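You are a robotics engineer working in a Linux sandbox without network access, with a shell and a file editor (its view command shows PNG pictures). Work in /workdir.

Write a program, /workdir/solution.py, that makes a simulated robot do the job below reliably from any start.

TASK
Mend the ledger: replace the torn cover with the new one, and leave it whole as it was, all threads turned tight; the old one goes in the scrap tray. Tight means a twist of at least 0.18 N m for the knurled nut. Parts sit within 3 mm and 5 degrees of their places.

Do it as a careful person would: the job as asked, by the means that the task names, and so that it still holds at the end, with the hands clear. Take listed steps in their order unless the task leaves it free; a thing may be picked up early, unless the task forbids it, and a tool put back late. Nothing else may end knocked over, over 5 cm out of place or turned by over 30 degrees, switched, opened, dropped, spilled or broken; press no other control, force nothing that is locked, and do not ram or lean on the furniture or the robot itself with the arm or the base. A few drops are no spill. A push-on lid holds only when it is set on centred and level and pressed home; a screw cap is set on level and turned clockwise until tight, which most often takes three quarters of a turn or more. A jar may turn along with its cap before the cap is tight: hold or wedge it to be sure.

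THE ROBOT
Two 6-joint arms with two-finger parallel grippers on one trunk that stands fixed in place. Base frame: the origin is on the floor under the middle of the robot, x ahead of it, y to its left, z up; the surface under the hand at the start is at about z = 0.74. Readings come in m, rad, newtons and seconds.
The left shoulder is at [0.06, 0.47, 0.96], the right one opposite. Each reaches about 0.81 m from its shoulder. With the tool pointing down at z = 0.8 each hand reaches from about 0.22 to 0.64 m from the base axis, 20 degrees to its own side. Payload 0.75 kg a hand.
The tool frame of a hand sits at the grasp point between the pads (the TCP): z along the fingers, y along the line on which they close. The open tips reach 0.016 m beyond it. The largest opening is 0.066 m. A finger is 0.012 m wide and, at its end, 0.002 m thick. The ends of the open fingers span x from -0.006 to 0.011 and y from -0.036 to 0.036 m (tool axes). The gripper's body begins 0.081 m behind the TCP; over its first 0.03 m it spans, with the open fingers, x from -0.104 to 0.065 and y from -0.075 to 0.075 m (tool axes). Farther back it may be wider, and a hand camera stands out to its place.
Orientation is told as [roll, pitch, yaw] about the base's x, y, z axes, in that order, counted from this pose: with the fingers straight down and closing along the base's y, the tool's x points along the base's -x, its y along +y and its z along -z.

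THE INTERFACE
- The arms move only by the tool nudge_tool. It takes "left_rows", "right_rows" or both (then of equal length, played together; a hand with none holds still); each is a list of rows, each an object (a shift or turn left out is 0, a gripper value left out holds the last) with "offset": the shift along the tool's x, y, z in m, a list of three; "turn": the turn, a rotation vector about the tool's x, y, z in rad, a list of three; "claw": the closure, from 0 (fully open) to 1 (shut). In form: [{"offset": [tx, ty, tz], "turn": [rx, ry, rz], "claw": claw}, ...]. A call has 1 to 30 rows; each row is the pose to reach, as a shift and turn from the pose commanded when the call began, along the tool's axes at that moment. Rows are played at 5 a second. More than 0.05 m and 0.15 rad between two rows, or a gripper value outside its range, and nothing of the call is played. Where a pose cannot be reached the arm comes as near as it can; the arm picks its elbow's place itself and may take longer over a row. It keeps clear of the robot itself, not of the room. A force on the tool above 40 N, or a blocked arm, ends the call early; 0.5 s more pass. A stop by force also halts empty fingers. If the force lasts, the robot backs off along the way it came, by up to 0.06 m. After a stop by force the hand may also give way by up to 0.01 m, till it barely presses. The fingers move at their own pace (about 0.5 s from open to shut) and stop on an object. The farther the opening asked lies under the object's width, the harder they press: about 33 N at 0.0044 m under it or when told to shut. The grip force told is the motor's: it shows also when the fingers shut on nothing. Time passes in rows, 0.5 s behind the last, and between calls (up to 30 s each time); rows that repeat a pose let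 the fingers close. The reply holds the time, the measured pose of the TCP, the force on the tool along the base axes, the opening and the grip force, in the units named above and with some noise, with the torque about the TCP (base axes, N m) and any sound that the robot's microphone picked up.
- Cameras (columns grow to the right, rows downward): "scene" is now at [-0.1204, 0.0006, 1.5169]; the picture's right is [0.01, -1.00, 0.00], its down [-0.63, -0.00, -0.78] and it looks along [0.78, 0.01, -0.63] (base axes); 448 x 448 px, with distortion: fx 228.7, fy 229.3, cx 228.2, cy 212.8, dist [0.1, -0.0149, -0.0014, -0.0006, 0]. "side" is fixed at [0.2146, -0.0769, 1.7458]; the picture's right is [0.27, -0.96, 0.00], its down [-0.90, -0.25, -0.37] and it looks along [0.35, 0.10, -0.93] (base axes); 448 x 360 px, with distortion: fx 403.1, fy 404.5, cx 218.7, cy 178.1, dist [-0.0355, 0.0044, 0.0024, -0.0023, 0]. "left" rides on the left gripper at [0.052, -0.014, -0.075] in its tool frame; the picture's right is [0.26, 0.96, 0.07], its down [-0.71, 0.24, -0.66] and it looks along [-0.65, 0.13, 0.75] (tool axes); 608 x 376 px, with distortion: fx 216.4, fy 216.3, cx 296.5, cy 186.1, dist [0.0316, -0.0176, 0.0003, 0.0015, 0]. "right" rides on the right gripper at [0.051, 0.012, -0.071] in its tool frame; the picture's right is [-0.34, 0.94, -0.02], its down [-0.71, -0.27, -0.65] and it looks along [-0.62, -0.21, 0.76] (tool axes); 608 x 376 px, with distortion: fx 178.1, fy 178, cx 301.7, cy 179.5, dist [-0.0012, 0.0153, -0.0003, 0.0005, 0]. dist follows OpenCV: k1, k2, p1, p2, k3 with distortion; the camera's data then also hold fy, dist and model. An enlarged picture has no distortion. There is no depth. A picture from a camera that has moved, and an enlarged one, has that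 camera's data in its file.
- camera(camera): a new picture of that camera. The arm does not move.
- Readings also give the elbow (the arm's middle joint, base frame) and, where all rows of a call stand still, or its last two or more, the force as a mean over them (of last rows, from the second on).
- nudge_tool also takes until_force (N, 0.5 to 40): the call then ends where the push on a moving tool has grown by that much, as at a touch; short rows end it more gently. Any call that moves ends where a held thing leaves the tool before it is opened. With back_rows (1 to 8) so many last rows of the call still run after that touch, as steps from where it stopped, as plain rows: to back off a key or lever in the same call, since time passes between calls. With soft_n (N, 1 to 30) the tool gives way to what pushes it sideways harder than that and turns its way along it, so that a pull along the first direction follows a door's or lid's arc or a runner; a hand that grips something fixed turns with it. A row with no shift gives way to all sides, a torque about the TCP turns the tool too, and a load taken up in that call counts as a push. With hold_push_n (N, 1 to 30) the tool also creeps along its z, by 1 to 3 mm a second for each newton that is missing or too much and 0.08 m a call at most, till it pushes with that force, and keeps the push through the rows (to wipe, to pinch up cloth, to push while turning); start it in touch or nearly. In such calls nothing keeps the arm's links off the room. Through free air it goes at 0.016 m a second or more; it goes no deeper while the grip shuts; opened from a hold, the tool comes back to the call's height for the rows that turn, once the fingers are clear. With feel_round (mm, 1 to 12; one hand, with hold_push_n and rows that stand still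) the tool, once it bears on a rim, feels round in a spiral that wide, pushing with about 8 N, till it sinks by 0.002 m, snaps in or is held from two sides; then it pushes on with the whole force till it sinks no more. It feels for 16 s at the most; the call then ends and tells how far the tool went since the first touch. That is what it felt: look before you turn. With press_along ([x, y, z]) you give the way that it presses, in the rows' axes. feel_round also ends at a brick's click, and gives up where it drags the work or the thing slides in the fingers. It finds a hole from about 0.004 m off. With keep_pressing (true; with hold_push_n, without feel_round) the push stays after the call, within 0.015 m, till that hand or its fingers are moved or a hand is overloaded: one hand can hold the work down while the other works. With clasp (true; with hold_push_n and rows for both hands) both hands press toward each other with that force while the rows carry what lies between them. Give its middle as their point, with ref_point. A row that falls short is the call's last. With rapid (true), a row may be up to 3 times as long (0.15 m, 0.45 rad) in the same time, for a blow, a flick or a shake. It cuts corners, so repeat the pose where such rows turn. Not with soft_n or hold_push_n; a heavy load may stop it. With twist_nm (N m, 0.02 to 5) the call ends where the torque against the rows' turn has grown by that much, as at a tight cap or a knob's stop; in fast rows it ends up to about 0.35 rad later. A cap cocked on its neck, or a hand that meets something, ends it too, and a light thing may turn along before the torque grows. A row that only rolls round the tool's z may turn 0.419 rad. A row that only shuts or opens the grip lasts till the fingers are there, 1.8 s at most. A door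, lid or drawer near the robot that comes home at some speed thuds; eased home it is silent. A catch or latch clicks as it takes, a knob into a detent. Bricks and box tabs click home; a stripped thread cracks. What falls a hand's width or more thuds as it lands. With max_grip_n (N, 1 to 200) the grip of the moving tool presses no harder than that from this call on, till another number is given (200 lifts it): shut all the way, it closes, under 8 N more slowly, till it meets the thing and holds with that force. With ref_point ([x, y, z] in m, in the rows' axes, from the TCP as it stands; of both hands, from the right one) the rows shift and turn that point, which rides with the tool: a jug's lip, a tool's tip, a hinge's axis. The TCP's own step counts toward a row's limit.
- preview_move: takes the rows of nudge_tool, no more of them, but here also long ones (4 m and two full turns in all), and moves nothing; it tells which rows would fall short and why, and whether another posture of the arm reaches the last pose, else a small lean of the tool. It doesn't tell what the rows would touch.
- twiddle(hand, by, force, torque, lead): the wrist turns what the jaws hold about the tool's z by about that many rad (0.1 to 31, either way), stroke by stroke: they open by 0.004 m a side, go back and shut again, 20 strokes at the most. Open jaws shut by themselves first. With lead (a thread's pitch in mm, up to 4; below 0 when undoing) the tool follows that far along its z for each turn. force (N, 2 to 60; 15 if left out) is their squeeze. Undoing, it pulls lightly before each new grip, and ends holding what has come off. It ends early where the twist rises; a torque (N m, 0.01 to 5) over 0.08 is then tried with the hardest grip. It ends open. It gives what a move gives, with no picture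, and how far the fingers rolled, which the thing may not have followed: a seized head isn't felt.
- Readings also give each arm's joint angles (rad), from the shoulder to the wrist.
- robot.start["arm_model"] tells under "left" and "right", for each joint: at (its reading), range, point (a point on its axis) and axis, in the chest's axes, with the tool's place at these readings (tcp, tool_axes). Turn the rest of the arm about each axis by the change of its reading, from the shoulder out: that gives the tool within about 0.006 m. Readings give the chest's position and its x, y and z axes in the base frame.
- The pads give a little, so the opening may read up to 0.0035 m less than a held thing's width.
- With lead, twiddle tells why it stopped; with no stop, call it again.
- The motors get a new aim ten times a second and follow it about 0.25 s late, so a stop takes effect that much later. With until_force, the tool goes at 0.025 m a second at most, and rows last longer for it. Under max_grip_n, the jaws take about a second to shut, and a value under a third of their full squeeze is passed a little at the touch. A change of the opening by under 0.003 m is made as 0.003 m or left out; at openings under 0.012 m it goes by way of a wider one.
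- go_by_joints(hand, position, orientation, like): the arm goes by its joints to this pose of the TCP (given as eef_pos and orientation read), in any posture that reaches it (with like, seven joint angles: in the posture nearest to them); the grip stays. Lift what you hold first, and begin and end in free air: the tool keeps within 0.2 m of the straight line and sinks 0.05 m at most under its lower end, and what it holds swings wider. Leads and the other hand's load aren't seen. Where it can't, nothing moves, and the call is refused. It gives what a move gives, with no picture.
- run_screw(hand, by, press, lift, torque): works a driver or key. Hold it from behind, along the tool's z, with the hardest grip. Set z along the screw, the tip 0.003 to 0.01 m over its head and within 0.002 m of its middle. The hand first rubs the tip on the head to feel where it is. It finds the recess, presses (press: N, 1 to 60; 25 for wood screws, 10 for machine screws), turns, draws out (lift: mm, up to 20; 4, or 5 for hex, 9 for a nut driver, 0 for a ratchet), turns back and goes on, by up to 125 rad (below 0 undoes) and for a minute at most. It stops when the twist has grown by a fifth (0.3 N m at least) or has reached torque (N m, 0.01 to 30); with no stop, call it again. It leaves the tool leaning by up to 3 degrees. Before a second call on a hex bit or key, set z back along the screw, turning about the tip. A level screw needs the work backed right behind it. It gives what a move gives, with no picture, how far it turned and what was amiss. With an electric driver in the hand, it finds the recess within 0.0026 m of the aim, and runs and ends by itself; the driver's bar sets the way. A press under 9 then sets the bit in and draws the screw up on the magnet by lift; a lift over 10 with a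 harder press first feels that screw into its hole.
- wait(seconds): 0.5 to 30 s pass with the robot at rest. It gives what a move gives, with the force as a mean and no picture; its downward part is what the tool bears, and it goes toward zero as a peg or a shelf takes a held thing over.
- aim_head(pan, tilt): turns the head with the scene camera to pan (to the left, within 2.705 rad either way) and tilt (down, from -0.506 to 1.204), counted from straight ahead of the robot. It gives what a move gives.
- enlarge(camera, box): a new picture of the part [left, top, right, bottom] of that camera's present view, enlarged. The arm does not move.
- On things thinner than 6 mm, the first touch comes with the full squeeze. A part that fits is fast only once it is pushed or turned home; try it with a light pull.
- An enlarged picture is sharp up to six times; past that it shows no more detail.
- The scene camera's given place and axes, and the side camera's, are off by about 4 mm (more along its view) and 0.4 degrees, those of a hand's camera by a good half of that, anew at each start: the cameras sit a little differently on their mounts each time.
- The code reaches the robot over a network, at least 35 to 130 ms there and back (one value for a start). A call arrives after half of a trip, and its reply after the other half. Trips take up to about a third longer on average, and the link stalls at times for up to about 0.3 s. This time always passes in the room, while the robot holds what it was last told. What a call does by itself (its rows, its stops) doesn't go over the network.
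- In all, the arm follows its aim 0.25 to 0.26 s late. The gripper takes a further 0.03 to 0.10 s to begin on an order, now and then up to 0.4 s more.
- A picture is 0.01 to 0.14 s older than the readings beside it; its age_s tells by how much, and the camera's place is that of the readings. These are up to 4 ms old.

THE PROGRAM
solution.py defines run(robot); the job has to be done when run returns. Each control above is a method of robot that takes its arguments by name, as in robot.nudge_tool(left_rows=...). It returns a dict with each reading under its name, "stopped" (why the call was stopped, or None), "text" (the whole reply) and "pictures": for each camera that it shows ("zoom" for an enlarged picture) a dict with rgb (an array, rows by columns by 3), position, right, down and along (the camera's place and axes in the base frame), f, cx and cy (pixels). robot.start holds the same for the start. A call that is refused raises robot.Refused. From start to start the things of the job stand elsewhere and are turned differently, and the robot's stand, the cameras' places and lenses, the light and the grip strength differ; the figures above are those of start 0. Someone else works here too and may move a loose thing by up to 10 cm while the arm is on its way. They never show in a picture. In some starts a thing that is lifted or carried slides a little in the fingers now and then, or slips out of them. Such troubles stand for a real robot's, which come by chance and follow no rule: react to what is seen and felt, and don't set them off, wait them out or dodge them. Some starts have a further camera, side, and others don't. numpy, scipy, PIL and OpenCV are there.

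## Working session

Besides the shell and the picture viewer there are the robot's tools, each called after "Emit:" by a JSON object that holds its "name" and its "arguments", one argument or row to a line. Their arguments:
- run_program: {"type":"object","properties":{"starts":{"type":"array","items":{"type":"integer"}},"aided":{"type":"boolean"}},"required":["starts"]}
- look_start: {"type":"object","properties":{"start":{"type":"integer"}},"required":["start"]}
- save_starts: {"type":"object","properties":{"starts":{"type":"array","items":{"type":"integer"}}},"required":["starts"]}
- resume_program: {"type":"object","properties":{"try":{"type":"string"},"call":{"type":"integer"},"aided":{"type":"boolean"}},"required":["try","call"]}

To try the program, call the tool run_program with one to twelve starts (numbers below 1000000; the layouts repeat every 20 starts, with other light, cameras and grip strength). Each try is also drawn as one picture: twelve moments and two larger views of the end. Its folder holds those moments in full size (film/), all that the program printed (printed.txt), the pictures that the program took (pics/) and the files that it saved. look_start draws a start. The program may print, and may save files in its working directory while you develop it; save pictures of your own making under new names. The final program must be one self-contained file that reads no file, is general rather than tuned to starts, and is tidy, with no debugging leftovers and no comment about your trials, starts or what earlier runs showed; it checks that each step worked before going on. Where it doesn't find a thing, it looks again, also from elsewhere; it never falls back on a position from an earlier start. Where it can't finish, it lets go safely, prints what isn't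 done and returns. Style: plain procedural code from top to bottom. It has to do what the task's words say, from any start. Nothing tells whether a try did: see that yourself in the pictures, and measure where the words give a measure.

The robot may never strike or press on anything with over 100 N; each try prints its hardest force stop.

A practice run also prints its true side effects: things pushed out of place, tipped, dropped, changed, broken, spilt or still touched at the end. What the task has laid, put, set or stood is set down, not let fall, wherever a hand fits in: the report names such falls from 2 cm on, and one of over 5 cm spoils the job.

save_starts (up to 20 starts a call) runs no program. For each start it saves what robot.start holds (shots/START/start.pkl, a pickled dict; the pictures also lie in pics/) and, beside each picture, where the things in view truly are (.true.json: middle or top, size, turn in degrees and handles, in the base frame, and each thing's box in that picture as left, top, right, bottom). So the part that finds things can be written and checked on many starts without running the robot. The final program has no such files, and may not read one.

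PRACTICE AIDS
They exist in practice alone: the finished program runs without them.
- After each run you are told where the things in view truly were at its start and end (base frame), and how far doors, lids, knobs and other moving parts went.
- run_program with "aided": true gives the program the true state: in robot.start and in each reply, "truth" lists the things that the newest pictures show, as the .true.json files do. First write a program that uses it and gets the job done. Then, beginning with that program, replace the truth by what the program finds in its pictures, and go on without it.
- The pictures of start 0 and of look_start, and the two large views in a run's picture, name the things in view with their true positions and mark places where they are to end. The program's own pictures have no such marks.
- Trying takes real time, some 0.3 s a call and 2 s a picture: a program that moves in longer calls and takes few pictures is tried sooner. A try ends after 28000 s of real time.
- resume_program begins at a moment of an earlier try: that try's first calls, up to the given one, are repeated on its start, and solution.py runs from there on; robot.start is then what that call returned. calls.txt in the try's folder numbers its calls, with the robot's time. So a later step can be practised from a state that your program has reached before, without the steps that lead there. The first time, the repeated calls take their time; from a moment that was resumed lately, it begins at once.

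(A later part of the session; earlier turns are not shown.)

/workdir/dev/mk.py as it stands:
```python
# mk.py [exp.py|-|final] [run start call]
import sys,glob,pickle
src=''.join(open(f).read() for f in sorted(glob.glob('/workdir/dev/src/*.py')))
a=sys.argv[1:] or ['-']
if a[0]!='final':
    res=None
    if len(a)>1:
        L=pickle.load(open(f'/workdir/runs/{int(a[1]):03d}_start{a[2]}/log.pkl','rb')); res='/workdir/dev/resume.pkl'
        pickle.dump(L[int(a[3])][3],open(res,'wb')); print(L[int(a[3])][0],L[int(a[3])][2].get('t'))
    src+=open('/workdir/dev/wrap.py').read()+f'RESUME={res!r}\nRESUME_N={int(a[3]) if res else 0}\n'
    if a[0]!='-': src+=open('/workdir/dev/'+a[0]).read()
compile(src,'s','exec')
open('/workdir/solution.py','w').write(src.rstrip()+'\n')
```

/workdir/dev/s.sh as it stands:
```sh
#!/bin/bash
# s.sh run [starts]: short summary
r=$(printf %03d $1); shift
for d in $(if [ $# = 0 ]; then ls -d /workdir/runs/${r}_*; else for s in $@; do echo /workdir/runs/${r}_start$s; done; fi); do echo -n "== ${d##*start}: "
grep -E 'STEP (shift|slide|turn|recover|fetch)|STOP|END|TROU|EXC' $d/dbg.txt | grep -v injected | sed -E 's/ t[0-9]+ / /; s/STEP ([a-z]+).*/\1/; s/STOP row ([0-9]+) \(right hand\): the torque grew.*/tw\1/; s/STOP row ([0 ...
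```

```bash
cd /workdir/dev && cat src/k_*.py src/l_*.py
```

```text
# ---------------------------------------------------------------- the covers

PITCHES = (0.0, 0.15, 0.3, 0.5)
END_GRASP = (0.06, 0.5)
LOOSE = {"doubt": 0.007, "rise": 0.007, "lean": 0.035}
NUT_REACH = 0.555


def spine_grasp(hand, cover, back, pitch):
    """A hand's pose across a cover's spine, shifted and leaning back toward the end nearer to its shoulder."""
    turn = np.pi * (cover[:2, 0] @ (cover[:2, 3] - SHOULDER[hand][:2]) < 0)
    height = 0.005 + 0.016 * np.cos(pitch) + 0.009 * np.sin(pitch)
    return cover @ about(z=turn) @ at(-back, 0, height) @ about(y=-pitch) @ DOWN


def least_pitch(hand, name, *poses):
    """The least lean at which a hand reaches the middle of a cover's spine in all these poses."""
    for pitch in PITCHES:
        if all(overreach(hand, raised(spine_grasp(hand, pose, 0, pitch))) < 0 for pose in poses):
            return pitch
    raise Trouble(f"the {LABELS[name]} is out of reach")


def easy_grasp(name):
    """The right hand's plainest grasp on a loose cover that is in reach and has room beside the ledger, or None."""
    grasps = [(back, pitch) for back in (0.0, 0.025, -0.025) for pitch in PITCHES]
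    for grasp in sorted(grasps, key=lambda grasp: abs(grasp[0]) + 0.2 * grasp[1]):
        pose = spine_grasp("right", place[name], *grasp)
        if gap_to("ledger", place["ledger"], pose[:3, 3]) > FINGER_ROOM and overreach("right", raised(pose)) < 0:
            return grasp
    return None


def take_cover(robot, hand, name, back, pitch, **doubts):
    set_opening(robot, hand, SPINE_OPENING)
    move_over(robot, hand, spine_grasp(hand, place[name], back, pitch) @ at(z=-0.07))
    look(robot, hand, book if name in book else [name], **doubts)
    pose = spine_grasp(hand, place[name], back, pitch)
    seen = place[name]
    glide(robot, hand, pose @ at(z=-0.03), pose @ at(z=-0.002), pace=0.008)
    settle(robot, hand, pose, 0.0015)
    grip(robot, hand, name)
    held[hand] = (name, inv(hand_pose(hand)) @ seen)


def see_cover_held(robot, hand):
    """See how a cover lies in the fingers."""
    name, view = held[hand][0], steady_view(robot, hand)
    ways = freedom(hand_pose(hand) @ at(z=0.01), (0.003, 0.001, 0.002), (0.02, 0.04, 0.02))
    places, share = best_fit(view, [name], ways)
    if share < 0.47:
        raise Trouble(f"the {LABELS[name]} has shifted in the fingers")
    accept(places)
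    note_grip(hand, name)


def tipped(pose, angle):
    """The pose of a cover or of the ledger with its spine raised about the free edge."""
    width = 0.144 * size["ledger"][1]
    return pose @ at(y=width) @ about(x=-angle) @ at(y=-width)


def shift_ledger(robot, goal):
    """Drag the ledger to a pose by its cover's spine, which is eased off the table if both nuts hold it."""
    cover, ease = book[1], 0.06 * (book[2:] == ["nut0", "nut1"])
    take_cover(robot, "right", cover, 0, least_pitch("right", "ledger", place[cover], goal @ on_ledger(cover)))
    first, last, down = (holding_at("right", pose @ on_ledger(cover)) for pose in
                         (tipped(on_table(place["ledger"]), ease), tipped(goal, ease), tipped(goal, ease / 6)))
    del held["right"]
    glide(robot, "right", first, pace=0.003, push=100 * ease * UP)
    glide(robot, "right", last, pace=0.004, push=100 * ease * UP + 2 * unit(last[:3, 3] - first[:3, 3]))
    glide(robot, "right", down, pace=0.003)
    let_go(robot, "right", SPINE_OPENING)


def draw_near(robot, nut):
    """Drag the ledger back if a nut's post has got beyond the right hand's reach; tells whether it had."""
    if reach_of("right", (place["ledger"] @ on_ledger(nut))[:3, 3]) < NUT_REACH + 0.012:
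        return False
    others = [(name, pose, 0.005) for name, pose in place.items() if name not in book]
    shift_ledger(robot, free_pose("right", "ledger", others, NUT_REACH - 0.013))
    return True


def slide_new_cover(robot, grasp, kept_free):
    """Tip the new cover, so that what lies on it slides off, and draw it along the table to a free place."""
    goal = free_pose("right", "new", neighbours("new") + [("ledger", pose, 0.025) for pose in kept_free], 0.54)
    take_cover(robot, "right", "new", *grasp)
    start = on_table(place["new"])
    path = [tipped(start, 0.2), tipped(between(start, goal, 0.3), 0.34), tipped(goal, 0.34), tipped(goal, 0.07)]
    glide(robot, "right", *(holding_at("right", at(z=-0.003) @ pose) for pose in path), pace=0.008)
    touch_down(robot, "right", holding_at("right", goal))
    let_go(robot, "right", SPINE_OPENING)


def make_room(robot):
    """Get the new cover clear of the ledger, and both within the right hand's reach."""
    take_stock(robot)
    map_room()
    tray = ("tray", place["tray"], 0.005)
    far = max(reach_of("right", place[nut][:3, 3]) for nut in book[2:]) > NUT_REACH
    goal = free_pose("right", "ledger", [tray], NUT_REACH - 0.013) if far else place["ledger"]
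    body = footprint("new", place["new"])
    gaps = [gap_to("ledger", pose, body).min() for pose in (place["ledger"], goal)]
    grasp = easy_grasp("new")
    if grasp is None:
        fingers = ("tip0", place["new"], FINGER_ROOM + 0.002)
        shift_ledger(robot, free_pose("right", "ledger", [tray, fingers], 0.65))
    elif min(gaps) < 0.003 or grasp != (0, 0):
        beyond = [place["ledger"] @ at(x, 0.16) for x in (-0.2, 0, 0.2) if gaps[0] < 0]
        slide_new_cover(robot, grasp, [goal] + beyond)
    elif far:
        shift_ledger(robot, goal)
    else:
        return True
    return False


def lift_cover(robot, hand):
    """Lift the cover in a hand straight up and level it; if it catches on something, lay it back."""
    name, low = held[hand][0], hand_pose(hand)
    lying = place[name]
    glide(robot, hand, at(z=0.04) @ low, pace=0.005)
    see_cover_held(robot, hand)
    if tilt_of(inv(lying) @ place[name]) > 0.12:
        glide(robot, hand, at(z=0.003) @ low, pace=0.005)
        let_go(robot, hand, SPINE_OPENING)
        raise Trouble(f"the {LABELS[name]} catches on something")
    glide(robot, hand, holding_at(hand, at(z=0.085) @ on_table(place[name])), pace=0.008)
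    see_cover_held(robot, hand)


def fetch_torn_cover(robot):
    """Take the loose torn cover: by its middle if it may hang on a post, else near an end."""
    posts = np.array([place[post][:3, 3] for post in book[1:]])
    if gap_to("torn", place["torn"], posts).min() < 0.015:
        hand, grasp = "right", (0, least_pitch("right", "torn", place["torn"]))
    elif overreach("right", raised(spine_grasp("right", place["torn"], *END_GRASP))) < 0:
        hand, grasp = "right", END_GRASP
    else:
        hand, grasp = "left", (0.04, least_pitch("left", "torn", place["torn"]))
    take_cover(robot, hand, "torn", *grasp, **LOOSE)
    lift_cover(robot, hand)


def change_grasp(robot):
    """Lay the torn cover on the pages, clear of the posts, and take it near an end, which leaves the other free."""
    pose = holding_at("right", place["ledger"] @ on_ledger("torn") @ at(y=0.052))
    glide(robot, "right", at(z=0.05) @ pose, at(z=0.02) @ pose, pace=0.01)
    touch_down(robot, "right", pose)
    let_go(robot, "right", SPINE_OPENING)
    take_cover(robot, "right", "torn", *END_GRASP, rise=0.001, lean=0.01)
    lift_cover(robot, "right")


def hand_over(robot):
    """Pass the torn cover from the right hand to the left."""
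    if abs(inv(held["right"][1])[0, 3]) < 0.045:
        change_grasp(robot)
    way = np.sign(-held["right"][1][0, 0])
    meeting = at(0.48, 0, table["height"] + 0.09) @ about(z=way * np.pi / 2)
    move_over(robot, "right", holding_at("right", meeting))
    see_cover_held(robot, "right")
    take_cover(robot, "left", "torn", 0.075, 0.5, rise=0.004, lean=0.02)
    let_go(robot, "right", SPINE_OPENING)
    glide(robot, "right", hand_pose("right") @ at(z=-0.07))
    park(robot, "right")


def lay_in_tray(robot):
    """Lay the torn cover from the left hand on the tray's floor, with room for a finger beside the spine."""
    see_cover_held(robot, "left")
    tray = place["tray"]
    turn = about(z=np.pi * (held["left"][1][0, 0] * tray[:3, 0] @ (tray[:3, 3] - SHOULDER["left"]) > 0))
    spare = 0.218 * size["tray"][1] - 0.16 * size["torn"][1]
    inside = turn @ at(0, np.clip(0.036 - spare / 2, 0, spare / 2 - 0.007) - 0.064 * size["torn"][1], 0.004)
    move_over(robot, "left", holding_at("left", tray @ inside @ at(0.03, 0.11, 0.08)))
    if not sees(robot, "left", ["tray"]):
        survey(robot)
        find_tray(robot)
    see_cover_held(robot, "left")
    pose = holding_at("left", place["tray"] @ inside)
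    glide(robot, "left", at(z=0.075) @ pose, at(z=0.045) @ pose, pace=0.012)
    touch_down(robot, "left", pose)
    let_go(robot, "left", opening("left") + 0.007)


def scrap_torn_cover(robot):
    """Lift the torn cover off the posts by its middle, where it can't cock on them, and lay it in the tray."""
    if "torn" in book:
        take_stock(robot)
        take_cover(robot, "right", "torn", 0, least_pitch("right", "torn", place["torn"]))
        book[:] = ["ledger", "post0", "post1"]
        place.update(post0=place.pop("tip0"), post1=place.pop("tip1"))
        lift_cover(robot, "right")
    else:
        overview(robot)
        find_tray(robot)
    if not held:
        if find_cover(robot, "torn") and gap_to("tray", place["tray"], footprint("torn", place["torn"])).max() < 0.04:
            return True
        fetch_torn_cover(robot)
    if "right" in held:
        hand_over(robot)
    lay_in_tray(robot)
    return False


def see_post(robot, post):
    move_over(robot, "right", within_reach("right", facing("right", place[post][:3, 3] + 0.06 * UP)))
    see_brass(robot, post, 0.005)
    return place[post][:3, 3]


def lower_new_cover(robot):
    """Lower the new cover over the two posts."""
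    set_opening(robot, "right", FULL_OPENING)
    first, last = (see_post(robot, post) for post in ("post0", "post1"))
    bed = at(*(first + last) / 2 - SPINE_TOP * size["new"][0] * UP) @ about(z=np.arctan2(*(last - first)[1::-1]))
    place.update(ledger=bed @ inv(on_ledger("new")), post0=at(*first))
    take_cover(robot, "right", "new", 0, least_pitch("right", "new", place["new"], bed))
    for _ in range(4):
        move_over(robot, "right", holding_at("right", bed @ at(-0.04, 0.038, 0.045)))
        before = place["post0"][:3, 3]
        see_cover_held(robot, "right")
        see_brass(robot, "post0")
        bed = at(*place["post0"][:3, 3] - before) @ bed
        seat = holding_at("right", bed)
        glide(robot, "right", at(z=0.04) @ seat, at(z=0.033) @ seat, pace=0.008)
        settle(robot, "right", at(z=0.031) @ seat)
        circle_down(robot, seat, 0.027, 0.0225, 0.003, 0.012)
        creep(robot, "right", at(z=-0.008) @ hand_pose("right"))
        if miss_of("right", seat)[2] > -0.018:
            break
    else:
        raise Trouble("the new cover doesn't go over the posts")
    touch_down(robot, "right", at(*-miss_of("right", seat)[:2]) @ seat)
    if miss_of("right", seat)[2] < -0.003:
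        raise Trouble("the new cover sticks on the posts")
    let_go(robot, "right", SPINE_OPENING)


def fit_new_cover(robot):
    """Put the new cover on the ledger; if it lies on something, lay it on the table first."""
    overview(robot)
    if not find_cover(robot, "new"):
        take_cover(robot, "right", "new", 0, least_pitch("right", "new", place["new"]), **LOOSE)
        lift_cover(robot, "right")
        lay_aside(robot, "right")
        return False
    find_ledger(robot)
    lower_new_cover(robot)
    book[:] = ["ledger", "new", "tip0", "tip1"]
    del place["post0"], place["post1"]
    place.update({name: on_table(place["new"]) @ on_ledger(name) for name in book})
    return True


# ---------------------------------------------------------------- the job

def take_stock(robot):
    """See afresh where the ledger, the tray and the parts that wait on the table are."""
    overview(robot)
    find_ledger(robot)
    find_tray(robot)
    if "new" not in book:
        find(robot, {"new": at()}, book, rise=0.001, lean=0)
        if gap_to("ledger", place["ledger"], footprint("new", place["new"])).min() < -0.004:
            place.update({name: tipped(place["ledger"], 0.024) @ on_ledger(name) for name in book})
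    for name in ("nut0", "nut1"):
        if name not in book:
            find_nut(name)


def put_ledger_back(robot):
    """Return the ledger to where it lay, if the work has taken it away from there."""
    take_stock(robot)
    off = inv(table["home"] @ at(*COVER_MIDDLE)) @ place["ledger"] @ at(*COVER_MIDDLE)
    if norm(off[:2, 3]) < 0.025 and abs(yaw_of(off)) < 0.25:
        return True
    shift_ledger(robot, table["home"])
    return False


# Each step looks first, acts if need be, and tells whether its part of the job is done.
STEPS = [("finding the ledger and the new cover", ready_right), ("finding the scrap tray", ready_left),
         ("making room", make_room),
         ("taking the first nut off", take_nut_off, "nut0"), ("taking the second nut off", take_nut_off, "nut1"),
         ("scrapping the torn cover", scrap_torn_cover), ("fitting the new cover", fit_new_cover),
         ("screwing the first nut tight", put_nut_on, "nut0"), ("screwing the second nut tight", put_nut_on, "nut1"),
         ("putting the ledger back in its place", put_ledger_back)]


def regain(robot, keep=None):
    """After a mishap, lay down what is still held, except for one thing, and draw the empty hands back."""
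    for hand in SHOULDER:
        if hand in held and has_grip(hand, held[hand][0]):
            withdraw(robot, hand)
            travel(robot, hand, hand_pose(hand))
            if held[hand][0] == keep:
                continue
            lay_aside(robot, hand)
        let_go(robot, hand, SPINE_OPENING)
        if hand_pose(hand)[2, 3] < table["height"] + 0.15:
            glide(robot, hand, hand_pose(hand) @ at(z=-0.04), pace=0.01)
    return True


def attempt(robot, step, *arguments):
    try:
        return step(robot, *arguments)
    except (Trouble, robot.Refused) as trouble:
        print(f"Setback: {trouble}")
        return None


def run(robot):
    readings.update(robot.start)
    command.update({hand: read_pose(hand) for hand in SHOULDER})
    for number, (_, step, *arguments) in enumerate(STEPS):
        for _ in range(16):
            done = attempt(robot, step, *arguments)
            if done:
                break
            if done is None:
                in_doubt.update(arguments)
                if not attempt(robot, regain, "torn"):
                    attempt(robot, regain, "torn")
        else:
            print("Not done: " + ", ".join(label for label, *_ in STEPS[number:]))
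            break
    attempt(robot, regain)
    held.clear()
    attempt(robot, regain)
```

```bash
cd /workdir/dev && python mk.py - && df -h /workdir | tail -1 && du -sh /workdir/runs
```

```text
/dev/vda        252G   11G   71G  14% /
9.3G	/workdir/runs
```

Emit:
{"name": "run_program", "arguments": {
  "starts": [61,62,63,64,65,66,67,68,69,70],
  "aided": true
}}

```text
start 61: the program ran to its end; ended at 1319 s after 929 calls; force stops 0; side effects: none; picture: runs/046_start61/film.png
truly, at the start (base frame, m): back board middle [0.448, -0.148, 0.781], turned -113.0 degrees; page section middle [0.448, -0.15, 0.76], turned -113.0 degrees; page section middle [0.448, -0.15, 0.77], turned -113.0 degrees; page section middle [0.448, -0.149, 0.779], turned -113.0 degrees; new cover middle [0.499, -0.337, 0.757], turned -84.0 degrees; knurled nut middle [0.361, -0.184, 0.812], turned -163.0 degrees; knurled nut middle [0.483, -0.236, 0.813], turned 130.0 degrees; torn cover middle [0.448, -0.148, 0.793], turned -113.0 degrees; scrap tray top [0.491, 0.244, 0.752], turned -102.0 degrees; scrap tray middle [0.491, 0.244, 0.766], turned -102.0 degrees
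truly, at the end (base frame, m): back board middle [0.44, -0.161, 0.779], turned -114.0 degrees; page section middle [0.439, -0.162, 0.758], turned -114.0 degrees; page section middle [0.439, -0.162, 0.767], turned -114.0 degrees; page section middle [0.439, -0.161, 0.777], turned -114.0 degrees; new cover middle [0.44, -0.16, 0.79], turned -114.0 degrees; knurled nut middle [0.352, -0.196, 0.807], turned 132.0 degrees; knurled nut middle [0.473, -0.25, 0.807], turned 76.0 degrees; torn cover middle [0.494, 0.237, 0.761], turned 78.0 degrees; scrap tray top [0.491, 0.244, 0.752], turned -102.0 degrees; guide card middle [0.426, 0.557, 0.798], turned -96.0 degrees; guide card middle [0.43, 0.591, 0.798], turned -96.0 degrees; guide card middle [0.433, 0.624, 0.798], turned -96.0 degrees; guide card middle [0.437, 0.657, 0.798], turned -96.0 degrees; guide card middle [0.441, 0.69, 0.798], turned -96.0 degrees; guide stand middle [0.437, 0.658, 0.761], turned -96.0 degrees; partition middle [0.477, -0.712, 0.831], turned -96.0 degrees

start 62: the program ran to its end; ended at 1248 s after 906 calls; force stops 0; side effects: none; picture: runs/046_start62/film.png
truly, at the start (base frame, m): back board middle [0.519, -0.246, 0.779], turned -79.0 degrees; page section middle [0.519, -0.248, 0.759], turned -79.0 degrees; page section middle [0.519, -0.248, 0.769], turned -79.0 degrees; page section middle [0.519, -0.248, 0.778], turned -79.0 degrees; new cover middle [0.616, -0.31, 0.755], turned -102.0 degrees; knurled nut middle [0.469, -0.321, 0.806], turned -79.0 degrees; knurled nut middle [0.593, -0.297, 0.807], turned 30.0 degrees; torn cover middle [0.519, -0.246, 0.79], turned -79.0 degrees; scrap tray top [0.484, 0.165, 0.751], turned -66.0 degrees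; scrap tray middle [0.484, 0.165, 0.765], turned -66.0 degrees; grooved shelf middle [0.45, -0.675, 0.767], turned -102.0 degrees; partition middle [0.626, -0.646, 0.831], turned -89.0 degrees; partition middle [0.673, -0.645, 0.831], turned -89.0 degrees
truly, at the end (base frame, m): back board middle [0.495, -0.252, 0.775], turned -87.0 degrees; page section middle [0.496, -0.253, 0.755], turned -87.0 degrees; page section middle [0.496, -0.253, 0.764], turned -87.0 degrees; page section middle [0.496, -0.253, 0.774], turned -87.0 degrees; new cover middle [0.495, -0.253, 0.786], turned -88.0 degrees; knurled nut middle [0.436, -0.319, 0.802], turned -102.0 degrees; knurled nut middle [0.561, -0.313, 0.802], turned 9.0 degrees; torn cover middle [0.487, 0.153, 0.759], turned 114.0 degrees; scrap tray top [0.484, 0.165, 0.751], turned -66.0 degrees; guide card middle [0.405, 0.602, 0.796], turned -89.0 degrees; guide card middle [0.404, 0.636, 0.796], turned -89.0 degrees; guide card middle [0.403, 0.669, 0.796], turned -89.0 degrees; guide card middle [0.403, 0.702, 0.796], turned -89.0 degrees; guide card middle [0.402, 0.736, 0.796], turned -89.0 degrees; guide stand middle [0.403, 0.704, 0.759], turned -89.0 degrees; guide card middle [0.401, 0.769, 0.796], turned -89.0 degrees

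start 63: the program ran to its end; ended at 1321 s after 892 calls; force stops 0; side effects: none; picture: runs/046_start63/film.png
truly, at the start (base frame, m): back board middle [0.493, -0.123, 0.775], turned -76.0 degrees; page section middle [0.494, -0.125, 0.754], turned -76.0 degrees; page section middle [0.494, -0.125, 0.763], turned -76.0 degrees; new cover middle [0.497, -0.22, 0.749], turned -69.0 degrees; knurled nut middle [0.446, -0.203, 0.802], turned -76.0 degrees; knurled nut middle [0.573, -0.172, 0.802], turned -76.0 degrees; torn cover middle [0.493, -0.123, 0.786], turned -76.0 degrees; scrap tray top [0.462, 0.215, 0.745], turned -71.0 degrees; scrap tray middle [0.462, 0.215, 0.758], turned -71.0 degrees
truly, at the end (base frame, m): back board middle [0.496, -0.125, 0.771], turned -76.0 degrees; page section middle [0.496, -0.127, 0.75], turned -77.0 degrees; page section middle [0.497, -0.127, 0.759], turned -77.0 degrees; page section middle [0.496, -0.126, 0.769], turned -77.0 degrees; new cover middle [0.495, -0.124, 0.782], turned -76.0 degrees; knurled nut middle [0.448, -0.205, 0.798], turned 137.0 degrees; knurled nut middle [0.575, -0.174, 0.798], turned 142.0 degrees; torn cover middle [0.464, 0.208, 0.753], turned 109.0 degrees; scrap tray top [0.462, 0.215, 0.745], turned -71.0 degrees; guide card middle [0.332, 0.578, 0.794], turned -84.0 degrees; guide card middle [0.328, 0.613, 0.794], turned -84.0 degrees; guide card middle [0.324, 0.649, 0.794], turned -84.0 degrees; guide card middle [0.32, 0.685, 0.794], turned -84.0 degrees; guide card middle [0.316, 0.72, 0.794], turned -84.0 degrees; guide stand middle [0.32, 0.686, 0.754], turned -84.0 degrees; guide card middle [0.312, 0.756, 0.794], turned -84.0 degrees

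start 64: the program ran to its end; ended at 1077 s after 853 calls; force stops 0; side effects: none; picture: runs/046_start64/film.png
truly, at the start (base frame, m): back board middle [0.414, -0.066, 0.775], turned -82.0 degrees; page section middle [0.415, -0.067, 0.756], turned -82.0 degrees; page section middle [0.415, -0.067, 0.765], turned -82.0 degrees; new cover middle [0.452, -0.14, 0.751], turned -73.0 degrees; knurled nut middle [0.362, -0.135, 0.803], turned -74.0 degrees; knurled nut middle [0.483, -0.119, 0.803], turned -148.0 degrees; torn cover middle [0.414, -0.066, 0.786], turned -82.0 degrees; scrap tray top [0.434, 0.426, 0.748], turned -62.0 degrees; scrap tray middle [0.434, 0.426, 0.762], turned -62.0 degrees; leaflet middle [0.747, 0.131, 0.876], turned -86.0 degrees
truly, at the end (base frame, m): back board middle [0.403, -0.093, 0.771], turned -93.0 degrees; page section middle [0.402, -0.094, 0.752], turned -93.0 degrees; page section middle [0.402, -0.094, 0.761], turned -93.0 degrees; page section middle [0.402, -0.094, 0.77], turned -93.0 degrees; new cover middle [0.403, -0.093, 0.782], turned -93.0 degrees; knurled nut middle [0.673, -0.35, 0.751], turned 145.0 degrees; knurled nut middle [0.531, -0.393, 0.751], turned 100.0 degrees; torn cover middle [0.438, 0.418, 0.756], turned 119.0 degrees; scrap tray top [0.434, 0.426, 0.748], turned -62.0 degrees; partition middle [0.638, -0.53, 0.827], turned -84.0 degrees; partition middle [0.684, -0.526, 0.827], turned -84.0 degrees; guide card middle [0.32, 0.692, 0.795], turned -84.0 degrees; guide card middle [0.316, 0.726, 0.795], turned -84.0 degrees; scrap tray middle [0.434, 0.426, 0.762], turned -62.0 degrees; guide card middle [0.313, 0.761, 0.795], turned -84.0 degrees; partition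 stand middle [0.668, -0.596, 0.756], turned -84.0 degrees
Not done: screwing the first nut tight, screwing the second nut tight, putting the ledger back in its place

start 65: the program ran to its end; ended at 1265 s after 875 calls; force stops 0; side effects: none; picture: runs/046_start65/film.png
truly, at the start (base frame, m): back board middle [0.462, -0.11, 0.765], turned -84.0 degrees; page section middle [0.462, -0.111, 0.744], turned -84.0 degrees; page section middle [0.462, -0.111, 0.754], turned -84.0 degrees; new cover middle [0.495, -0.151, 0.74], turned -89.0 degrees; knurled nut middle [0.405, -0.181, 0.794], turned 179.0 degrees; knurled nut middle [0.532, -0.168, 0.792], turned -84.0 degrees; torn cover middle [0.462, -0.11, 0.776], turned -84.0 degrees; scrap tray top [0.462, 0.22, 0.736], turned -72.0 degrees; scrap tray middle [0.462, 0.22, 0.75], turned -72.0 degrees
truly, at the end (base frame, m): back board middle [0.46, -0.109, 0.761], turned -83.0 degrees; page section middle [0.46, -0.11, 0.74], turned -83.0 degrees; page section middle [0.46, -0.11, 0.75], turned -83.0 degrees; page section middle [0.46, -0.11, 0.759], turned -83.0 degrees; new cover middle [0.461, -0.108, 0.772], turned -83.0 degrees; knurled nut middle [0.404, -0.181, 0.788], turned 125.0 degrees; knurled nut middle [0.532, -0.166, 0.788], turned -141.0 degrees; torn cover middle [0.463, 0.214, 0.744], turned 108.0 degrees; scrap tray top [0.462, 0.22, 0.736], turned -72.0 degrees; guide card middle [0.356, 0.624, 0.786], turned -84.0 degrees; guide card middle [0.352, 0.661, 0.786], turned -84.0 degrees; guide card middle [0.348, 0.698, 0.786], turned -84.0 degrees; guide card middle [0.345, 0.734, 0.786], turned -84.0 degrees; guide card middle [0.341, 0.771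, 0.786], turned -84.0 degrees; guide stand middle [0.345, 0.736, 0.745], turned -84.0 degrees; guide card middle [0.337, 0.808, 0.786], turned -84.0 degrees

start 66: the program ran to its end; ended at 1247 s after 910 calls; force stops 0; side effects: none; picture: runs/046_start66/film.png
truly, at the start (base frame, m): back board middle [0.437, -0.03, 0.778], turned -74.0 degrees; page section middle [0.438, -0.032, 0.758], turned -74.0 degrees; page section middle [0.438, -0.032, 0.767], turned -74.0 degrees; new cover middle [0.434, -0.175, 0.755], turned -75.0 degrees; knurled nut middle [0.395, -0.107, 0.807], turned -34.0 degrees; knurled nut middle [0.514, -0.073, 0.806], turned 74.0 degrees; torn cover middle [0.437, -0.03, 0.789], turned -74.0 degrees; scrap tray top [0.567, 0.321, 0.751], turned -100.0 degrees
truly, at the end (base frame, m): back board middle [0.439, -0.032, 0.776], turned -74.0 degrees; page section middle [0.439, -0.033, 0.756], turned -74.0 degrees; page section middle [0.439, -0.033, 0.765], turned -74.0 degrees; page section middle [0.439, -0.033, 0.774], turned -74.0 degrees; new cover middle [0.439, -0.032, 0.786], turned -74.0 degrees; knurled nut middle [0.397, -0.109, 0.802], turned -91.0 degrees; knurled nut middle [0.516, -0.075, 0.802], turned 7.0 degrees; torn cover middle [0.572, 0.317, 0.759], turned 81.0 degrees; scrap tray top [0.567, 0.321, 0.751], turned -100.0 degrees; guide card middle [0.445, 0.643, 0.804], turned -95.0 degrees; guide card middle [0.448, 0.682, 0.804], turned -95.0 degrees; partition middle [0.527, -0.61, 0.829], turned -95.0 degrees; grooved shelf middle [0.352, -0.702, 0.768], turned -102.0 degrees; guide card middle [0.451, 0.721, 0.804], turned -95.0 degrees; partition middle [0.572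, -0.615, 0.829], turned -95.0 degrees; guide card middle [0.455, 0.759, 0.804], turned -95.0 degrees

start 67: the program ran to its end; ended at 1143 s after 805 calls; force stops 0; side effects: none; picture: runs/046_start67/film.png
truly, at the start (base frame, m): back board middle [0.436, -0.129, 0.759], turned -78.0 degrees; page section middle [0.437, -0.131, 0.739], turned -78.0 degrees; page section middle [0.437, -0.131, 0.748], turned -78.0 degrees; page section middle [0.437, -0.131, 0.757], turned -78.0 degrees; new cover middle [0.456, -0.306, 0.738], turned -81.0 degrees; knurled nut middle [0.387, -0.206, 0.787], turned -146.0 degrees; knurled nut middle [0.512, -0.179, 0.786], turned 20.0 degrees; torn cover middle [0.436, -0.129, 0.77], turned -78.0 degrees; scrap tray top [0.489, 0.216, 0.734], turned -89.0 degrees; scrap tray middle [0.489, 0.216, 0.746], turned -89.0 degrees
truly, at the end (base frame, m): back board middle [0.432, -0.14, 0.759], turned -83.0 degrees; page section middle [0.432, -0.141, 0.739], turned -82.0 degrees; page section middle [0.432, -0.141, 0.748], turned -82.0 degrees; page section middle [0.432, -0.141, 0.757], turned -82.0 degrees; new cover middle [0.432, -0.141, 0.77], turned -82.0 degrees; knurled nut middle [0.377, -0.212, 0.786], turned -159.0 degrees; knurled nut middle [0.504, -0.196, 0.786], turned -43.0 degrees; torn cover middle [0.49, 0.201, 0.742], turned 91.0 degrees; scrap tray top [0.489, 0.216, 0.734], turned -89.0 degrees; guide card middle [0.419, 0.542, 0.786], turned -93.0 degrees; guide card middle [0.416, 0.504, 0.786], turned -93.0 degrees; guide card middle [0.414, 0.466, 0.786], turned -93.0 degrees; guide card middle [0.421, 0.579, 0.786], turned -93.0 degrees; guide card middle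 [0.423, 0.617, 0.786], turned -93.0 degrees; guide card middle [0.426, 0.655, 0.786], turned -93.0 degrees; guide stand middle [0.421, 0.579, 0.744], turned -93.0 degrees

start 68: the program ran to its end; ended at 1247 s after 914 calls; force stops 0; side effects: none; picture: runs/046_start68/film.png
truly, at the start (base frame, m): back board middle [0.427, -0.06, 0.763], turned -82.0 degrees; page section middle [0.428, -0.062, 0.743], turned -82.0 degrees; page section middle [0.428, -0.062, 0.752], turned -82.0 degrees; page section middle [0.428, -0.061, 0.761], turned -82.0 degrees; new cover middle [0.532, -0.136, 0.739], turned -73.0 degrees; knurled nut middle [0.372, -0.134, 0.793], turned -82.0 degrees; knurled nut middle [0.502, -0.115, 0.794], turned 54.0 degrees; torn cover middle [0.427, -0.059, 0.775], turned -82.0 degrees; scrap tray top [0.417, 0.276, 0.734], turned -77.0 degrees; scrap tray middle [0.417, 0.276, 0.746], turned -77.0 degrees; partition middle [0.573, -0.565, 0.812], turned -87.0 degrees; partition middle [0.618, -0.561, 0.812], turned -87.0 degrees
truly, at the end (base frame, m): back board middle [0.432, -0.062, 0.76], turned -82.0 degrees; page section middle [0.431, -0.063, 0.739], turned -82.0 degrees; page section middle [0.431, -0.063, 0.748], turned -82.0 degrees; page section middle [0.431, -0.063, 0.758], turned -82.0 degrees; new cover middle [0.431, -0.063, 0.771], turned -82.0 degrees; knurled nut middle [0.376, -0.137, 0.787], turned 90.0 degrees; knurled nut middle [0.505, -0.119, 0.787], turned 152.0 degrees; torn cover middle [0.422, 0.265, 0.742], turned 103.0 degrees; scrap tray top [0.417, 0.276, 0.734], turned -77.0 degrees; guide card middle [0.305, 0.67, 0.783], turned -87.0 degrees; guide card middle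 [0.303, 0.706, 0.783], turned -87.0 degrees; guide card middle [0.301, 0.742, 0.783], turned -87.0 degrees; grooved shelf middle [0.416, -0.647, 0.751], turned -87.0 degrees; partition middle [0.573, -0.565, 0.812], turned -87.0 degrees; guide card middle [0.299, 0.777, 0.783], turned -87.0 degrees; guide stand middle [0.299, 0.779, 0.743], turned -87.0 degrees

start 69: the program ran to its end; ended at 1107 s after 792 calls; force stops 0; side effects: none; picture: runs/046_start69/film.png
truly, at the start (base frame, m): back board middle [0.47, -0.127, 0.763], turned -96.0 degrees; page section middle [0.47, -0.128, 0.744], turned -96.0 degrees; page section middle [0.47, -0.128, 0.753], turned -96.0 degrees; page section middle [0.47, -0.128, 0.761], turned -96.0 degrees; new cover middle [0.444, -0.33, 0.743], turned -79.0 degrees; knurled nut middle [0.403, -0.183, 0.789], turned -96.0 degrees; knurled nut middle [0.525, -0.195, 0.789], turned -96.0 degrees; torn cover middle [0.47, -0.127, 0.774], turned -96.0 degrees; scrap tray top [0.535, 0.224, 0.739], turned -70.0 degrees; scrap tray middle [0.535, 0.224, 0.752], turned -70.0 degrees; partition middle [0.628, -0.638, 0.818], turned -89.0 degrees
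truly, at the end (base frame, m): back board middle [0.459, -0.136, 0.763], turned -99.0 degrees; page section middle [0.459, -0.138, 0.744], turned -99.0 degrees; page section middle [0.459, -0.138, 0.753], turned -99.0 degrees; page section middle [0.459, -0.138, 0.761], turned -99.0 degrees; new cover middle [0.459, -0.137, 0.774], turned -99.0 degrees; knurled nut middle [0.389, -0.188, 0.789], turned 109.0 degrees; knurled nut middle [0.51, -0.208, 0.789], turned 118.0 degrees; torn cover middle [0.533, 0.221, 0.747], turned 112.0 degrees; scrap tray top [0.535, 0.224, 0.739], turned -70.0 degrees; guide card middle [0.412, 0.599, 0.793], turned -89.0 degrees; guide card middle [0.412, 0.638, 0.793], turned -89.0 degrees; guide card middle [0.411, 0.677, 0.793], turned -89.0 degrees; guide card middle [0.41, 0.716, 0.793], turned -89.0 degrees; guide card middle [0.41, 0.755, 0.793], turned -89.0 degrees; guide stand middle [0.41, 0.716, 0.749], turned -89.0 degrees; grooved shelf middle [0.45, -0.713, 0.754], turned -98.0 degrees

start 70: the program ran to its end; ended at 1185 s after 808 calls; force stops 0; side effects: none; picture: runs/046_start70/film.png
truly, at the start (base frame, m): back board middle [0.497, -0.111, 0.767], turned -98.0 degrees; page section middle [0.497, -0.112, 0.748], turned -98.0 degrees; page section middle [0.497, -0.112, 0.757], turned -98.0 degrees; page section middle [0.497, -0.112, 0.765], turned -98.0 degrees; new cover middle [0.476, -0.186, 0.744], turned -111.0 degrees; knurled nut middle [0.429, -0.163, 0.793], turned 135.0 degrees; knurled nut middle [0.548, -0.179, 0.794], turned 121.0 degrees; torn cover middle [0.497, -0.111, 0.777], turned -98.0 degrees; scrap tray top [0.547, 0.135, 0.74], turned 172.0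 degrees; scrap tray middle [0.547, 0.135, 0.755], turned 172.0 degrees
truly, at the end (base frame, m): back board middle [0.498, -0.111, 0.763], turned -98.0 degrees; page section middle [0.497, -0.112, 0.744], turned -98.0 degrees; page section middle [0.497, -0.112, 0.753], turned -98.0 degrees; page section middle [0.498, -0.111, 0.761], turned -98.0 degrees; new cover middle [0.498, -0.111, 0.773], turned -98.0 degrees; knurled nut middle [0.431, -0.163, 0.788], turned -69.0 degrees; knurled nut middle [0.549, -0.18, 0.788], turned -89.0 degrees; torn cover middle [0.538, 0.141, 0.748], turned -8.0 degrees; scrap tray top [0.547, 0.135, 0.74], turned 172.0 degrees; guide card middle [0.357, 0.678, 0.79], turned -87.0 degrees; guide card middle [0.355, 0.715, 0.79], turned -87.0 degrees; guide card middle [0.352, 0.751, 0.79], turned -87.0 degrees; grooved shelf middle [0.464, -0.637, 0.755], turned -87.0 degrees; guide card middle [0.35, 0.788, 0.79], turned -87.0 degrees; partition middle [0.619, -0.55, 0.82], turned -87.0 degrees; guide stand middle [0.35, 0.789, 0.749], turned -87.0 degrees
```

```bash
cd /workdir/dev && ./s.sh 46; cat /workdir/runs/046_start64/printed.txt | head -30
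```

```text
== 61: 95 slide|929 END real 1422 cpu 78|
== 62: 90 slide|114 shift|338 lost9|338 T:lift_cover>glide>note_command|349 fetch|461 lost7|461 T:move_over>glide>note_command|472 recover|491 T:pick_nut>reach_nut>see_brass|503 recover|906 END real 1206 cpu 63|
== 63: 90 slide|115 slide|138 shift|866 shift|892 END real 1373 cpu 65|
== 64: 95 slide|119 slide|450 T:pick_nut>reach_nut>see_brass|462 recover|476 T:pick_nut>reach_nut>move_over|487 recover|502 T:pick_nut>reach_nut>move_over|513 recover|529 T:pick_nut>reach_nut>move_over|540 recover|556 T:pick_nut>reach_nut>move_over|567 recover|582 T:pick_nut>reach_nut>move_over|593 recover|607 T:pick_nut>reach_nut>move_over|618 recover|634 T:pick_nut>reach_nut>move_over|645 recover|660 T:pick_nut>reach_nut>move_over|671 recover|687 T:pick_nut>reach_nut>move_over|698 recover|713 T:pick_nut>reach_nut>move_over|724 recover|740 T:pick_nut>reach_nut>move_over|751 recover|765 T:pick_nut>reach_nut>move_over|776 recover|792 T:pick_nut>reach_nut>move_over|803 recover|818 T:pick_nut>reach_nut>move_over|829 recover|845 T:pick_nut>reach_nut>move_over|853 END real 967 cpu 143|
== 65: 90 shift|114 slide|138 shift|849 shift|875 END real 1285 cpu 85|
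== 66: 90 slide|98 T:slide_new_cover>take_cover>look|110 slide|134 shift|374 T:scrap_torn_cover>lay_in_tray>see_cover_held|384 T:scrap_torn_cover>lay_in_tray>see_cover_held|394 T:scrap_torn_cover>lay_in_tray>see_cover_held|404 T:scrap_torn_cover>lay_in_tray>see_cover_held|884 shift|910 END real 1338 cpu 82|
== 67: 275 T:take_cover>grip>check_grip|805 END real 1184 cpu 62|
== 68: 90 slide|117 slide|670 tw15|888 shift|914 END real 1351 cpu 85|
== 69: 792 END real 1168 cpu 43|
== 70: 90 slide|114 shift|321 lost9|321 T:lift_cover>glide>note_command|332 fetch|783 shift|808 END real 1229 cpu 60|
Not done: screwing the first nut tight, screwing the second nut tight, putting the ledger back in its place
```

```bash
cd /workdir; cat dev/wrap.py; cat dev/v.py
```

```text
# ================= dev wrapper
import pickle as _pk, copy as _cp, traceback as _tb, time as _tm, os as _os, sys as _sys
np.set_printoptions(precision=4,suppress=True,linewidth=200)
LOG=[]; TRUTH={}
def dbg(*a):
    with open('dbg.txt','a') as f: print(len(LOG)-1,f"t{readings.get('t',0):.0f}",*a,file=f)
def _state():
    G=globals()
    return _cp.deepcopy({k:G[k] for k in('place','size','flaws','command','book','held','undone','in_doubt') if k in G}|{'table':{k:v for k,v in table.items() if k in('height','scene fix','home')}})
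class _Proxy:
    def __init__(s,r): s._r=r; s.start=r.start; s.Refused=r.Refused
    def __getattr__(s,n):
        def f(**kw):
            LOG[-1][3]=_state()
            r=getattr(s._r,n)(**kw)
            r['who']='>'.join(f.name for f in _tb.extract_stack() if f.name in _NAMES); LOG.append([n,kw,dict(r),None]); del r['who']
            if r.get('truth'): TRUTH['t']=r['truth']
            if r.get('stopped'): dbg('STOP',r['stopped'].replace('; the commanded pose is now the measured one','.')[11:])
            x={k:v for k,v in r.items() if not k.startswith(('left','right','chest','head','stop')) and k not in('text','pictures','truth','t','stopped')}
            if x and n not in('camera','enlarge'): dbg('EXTRA',x)
            return r
        return f
def _draw(view,names,places):
    im=np.clip(np.exp(view['tone'])-15,0,255).astype(np.uint8).copy()
    e=expected_edges(view,names,places)
    if len(e['point']):
        g,f=match_edges(view,e,3)
        for p,gg,ff in zip(pixels(view,e['point']),g/edge_noise(e),f):
            cv2.circle(im,tuple((p*16).astype(int)),14,(0,255,0) if ff and abs(gg)<2.2 else (0,120,255) if ff else (255,0,255),-1,cv2.LINE_AA,4)
    return im
_fit=fit
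def fit(views,names,ways,places,start=0.0):
    r=_fit(views,names,ways,places,start); who=_sys._getframe(1).f_code.co_name
    if who not in('sightings','best_fit') and views[0] is not table.get('view'): _rep(views,names,places,r)
    return r
_bf=best_fit
def best_fit(view,names,ways):
    r=_bf(view,names,ways); _rep([view],names,place,(*r,99)); return r
def _rep(views,names,places,r):
    if True:
        n=list(names)[0]; d=inv(places[n])@r[0][n]
        dbg('  fit',n+'+'*(len(names)>1),f'{r[1]:.2f} {r[2]:.0f} d',(d[:3,3]*1e3).round(1),np.degrees(turn_of(d)).round(1),'->',(r[0][n][:3,3]*1e3).round(1),round(np.degrees(yaw_of(r[0][n])),1),round(np.degrees(tilt_of(r[0][n])),1))
        _os.makedirs('fits',exist_ok=True); cv2.imwrite(f'fits/{len(LOG)-1:04d}_{n}.jpg',np.hstack([_draw(v,names,r[0]) for v in views])[...,::-1])
    return r
def tnut(c):
    t=min([t for t in TRUTH.get('t',[]) if t['name']=='knurled nut'],key=lambda t:norm(np.array(t['centre'])-c),default={'centre':[0,0,0]}); return np.array(t['centre']),t.get('tilt')
_np=nut_pose
def nut_pose(views,name,middle):
    P,s=_np(views,name,middle); dbg('POSE',name,carry(P,NUT_MIDDLE),round(np.degrees(tilt_of(P))),round(s,2),'true',*tnut(middle)); return P,s
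_solve=solve_flaws
def solve_flaws(hand,seen,groups):
    m=_solve(hand,seen,groups); dbg('cal',hand,np.round([s['share'] for s in seen],2),np.round(m,2),'\n    ',(flaws[hand]/FLAW_SPREAD).round(1),size['new'][0].round(4)); return m
def rshow(h,tag='',goal=None):
    r=readings; H=hand_pose(h)
    dbg(tag,(H[:3,3]*1e3).round(1),'' if goal is None else f'miss {(miss_of(h,goal)[:3]*1e3).round(1)} {np.degrees(miss_of(h,goal)[3:]).round(1)}','q6',r[h+'_joint angles'][6],'F',r[h+'_ft_force'],'M',r[h+'_moment'],'w',r[h+'_gripper_width'],r[h+'_grasp_force'])
def tshow(robot,*names):
    robot.camera(camera='scene')
    dbg('    TRUE',*[f"{t['name'][:4]} {t.get('centre',t.get('top'))} {t['yaw']:.0f} {t.get('tilt')};" for t in TRUTH.get('t',[]) if t['name'] in names])
_NAMES={k for k,v in globals().items() if callable(v) and not k.startswith('_')}-{'run','act','play','follow'}
def _traced(f):
    def g(robot,*a,**k):
        dbg('STEP',f.__name__,*[x for x in a if isinstance(x,(int,str))],*[f'{(x[:2,3]*1e3).round()} {np.degrees(yaw_of(x)):.0f}' for x in a if isinstance(x,np.ndarray) and x.ndim==2],*[x for x in a if isinstance(x,tuple) and len(x)==2])
        return f(robot,*a,**k)
    return g
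for _n in ('shift_ledger','slide_new_cover','tighten','turn_nut_up','recover_nut','fetch_torn_cover'):
    if _n in globals(): globals()[_n]=_traced(globals()[_n])
STEPS[:]=[(s[0],_traced(s[1]),*s[2:]) for s in STEPS]
Trouble.__init__=lambda s,m: dbg('TROUBLE',m,'>'.join(f.name for f in _tb.extract_stack() if f.name in _NAMES))
_run=globals().get('run')
def print(*a,**k):
    if 'file' in k or not str(a[0]).startswith('Setback'): __import__('builtins').print(*a,**k)
def run(robot):
    LOG.extend([['old',{},{},None] for _ in range(RESUME_N)]); LOG.append(['start',{},robot.start,None]); readings.update(robot.start); t0=_tm.time()
    if RESUME:
        st=_pk.load(open(RESUME,'rb'))
        for k,v in st.items():
            g=globals()[k]
            if isinstance(g,list): g[:]=v
            else: g.update(v)
        for c in ('left','right','scene'): snap(_Proxy(robot),c)
    try: (globals().get('experiment') or _run)(_Proxy(robot))
    except Exception as e: dbg('EXC',repr(e),[(f.name,f.line[:60]) for f in _tb.extract_tb(e.__traceback__)[-4:]]); print(repr(e))
    dbg('END real',round(_tm.time()-t0),'cpu',round(_tm.process_time()))
    for e in LOG:
        for p in (e[2].get('pictures') or {}).values(): p['rgb']=cv2.imencode('.png',p['rgb'])[1]
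    _pk.dump(LOG,open('log.pkl','wb'))
# v.py run start first last : print calls
from lib import *
r,s,a,b=map(int,sys.argv[1:5]); L=load(r,s); pat=sys.argv[5] if len(sys.argv)>5 else ''
import re
last={}
for i in range(a,min(b+1,len(L))):
    n,kw,rep,_=L[i]
    if n=='old': continue
    restore(L,i); who=rep.get('who','')
    h='left' if 'left_rows' in kw or kw.get('hand')=='left' else 'right'
    if n in('nudge_tool','go_by_joints') and re.search(pat,who):
        H=hand_pose(h)
        print(i,'>'.join(who.split('>')[-2:]),h[0],(H[:3,3]*1e3).round(1),'F',np.round(rep[h+'_ft_force']).astype(int),'Mz',rep[h+'_moment'][2],'w',round(rep[h+'_gripper_width']*1e3,1),'STOP' if rep['stopped'] else '')
    k=0; out=[]
    for t in rep.get('truth') or []:
        if t['name'] in('back board','new cover','torn cover','knurled nut') or (t['name']=='scrap tray' and 'top' in t):
            c=np.r_[np.array(t.get('centre',t.get('top')))*1e3,0 if 'nut' in t['name'] else t['yaw'],t.get('tilt') or 0]
            if not any(abs(c-o).max()<2.5 for o in last.get(t['name'],[])):
                last[t['name']]=(last.get(t['name'],[])+[c])[-3 if 'nut' in t['name'] else -1:]; out.append(f"{t['name'][:4]} {c.round().astype(int)}")
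    if out: print('   ',i,'TRUE',*out)
```

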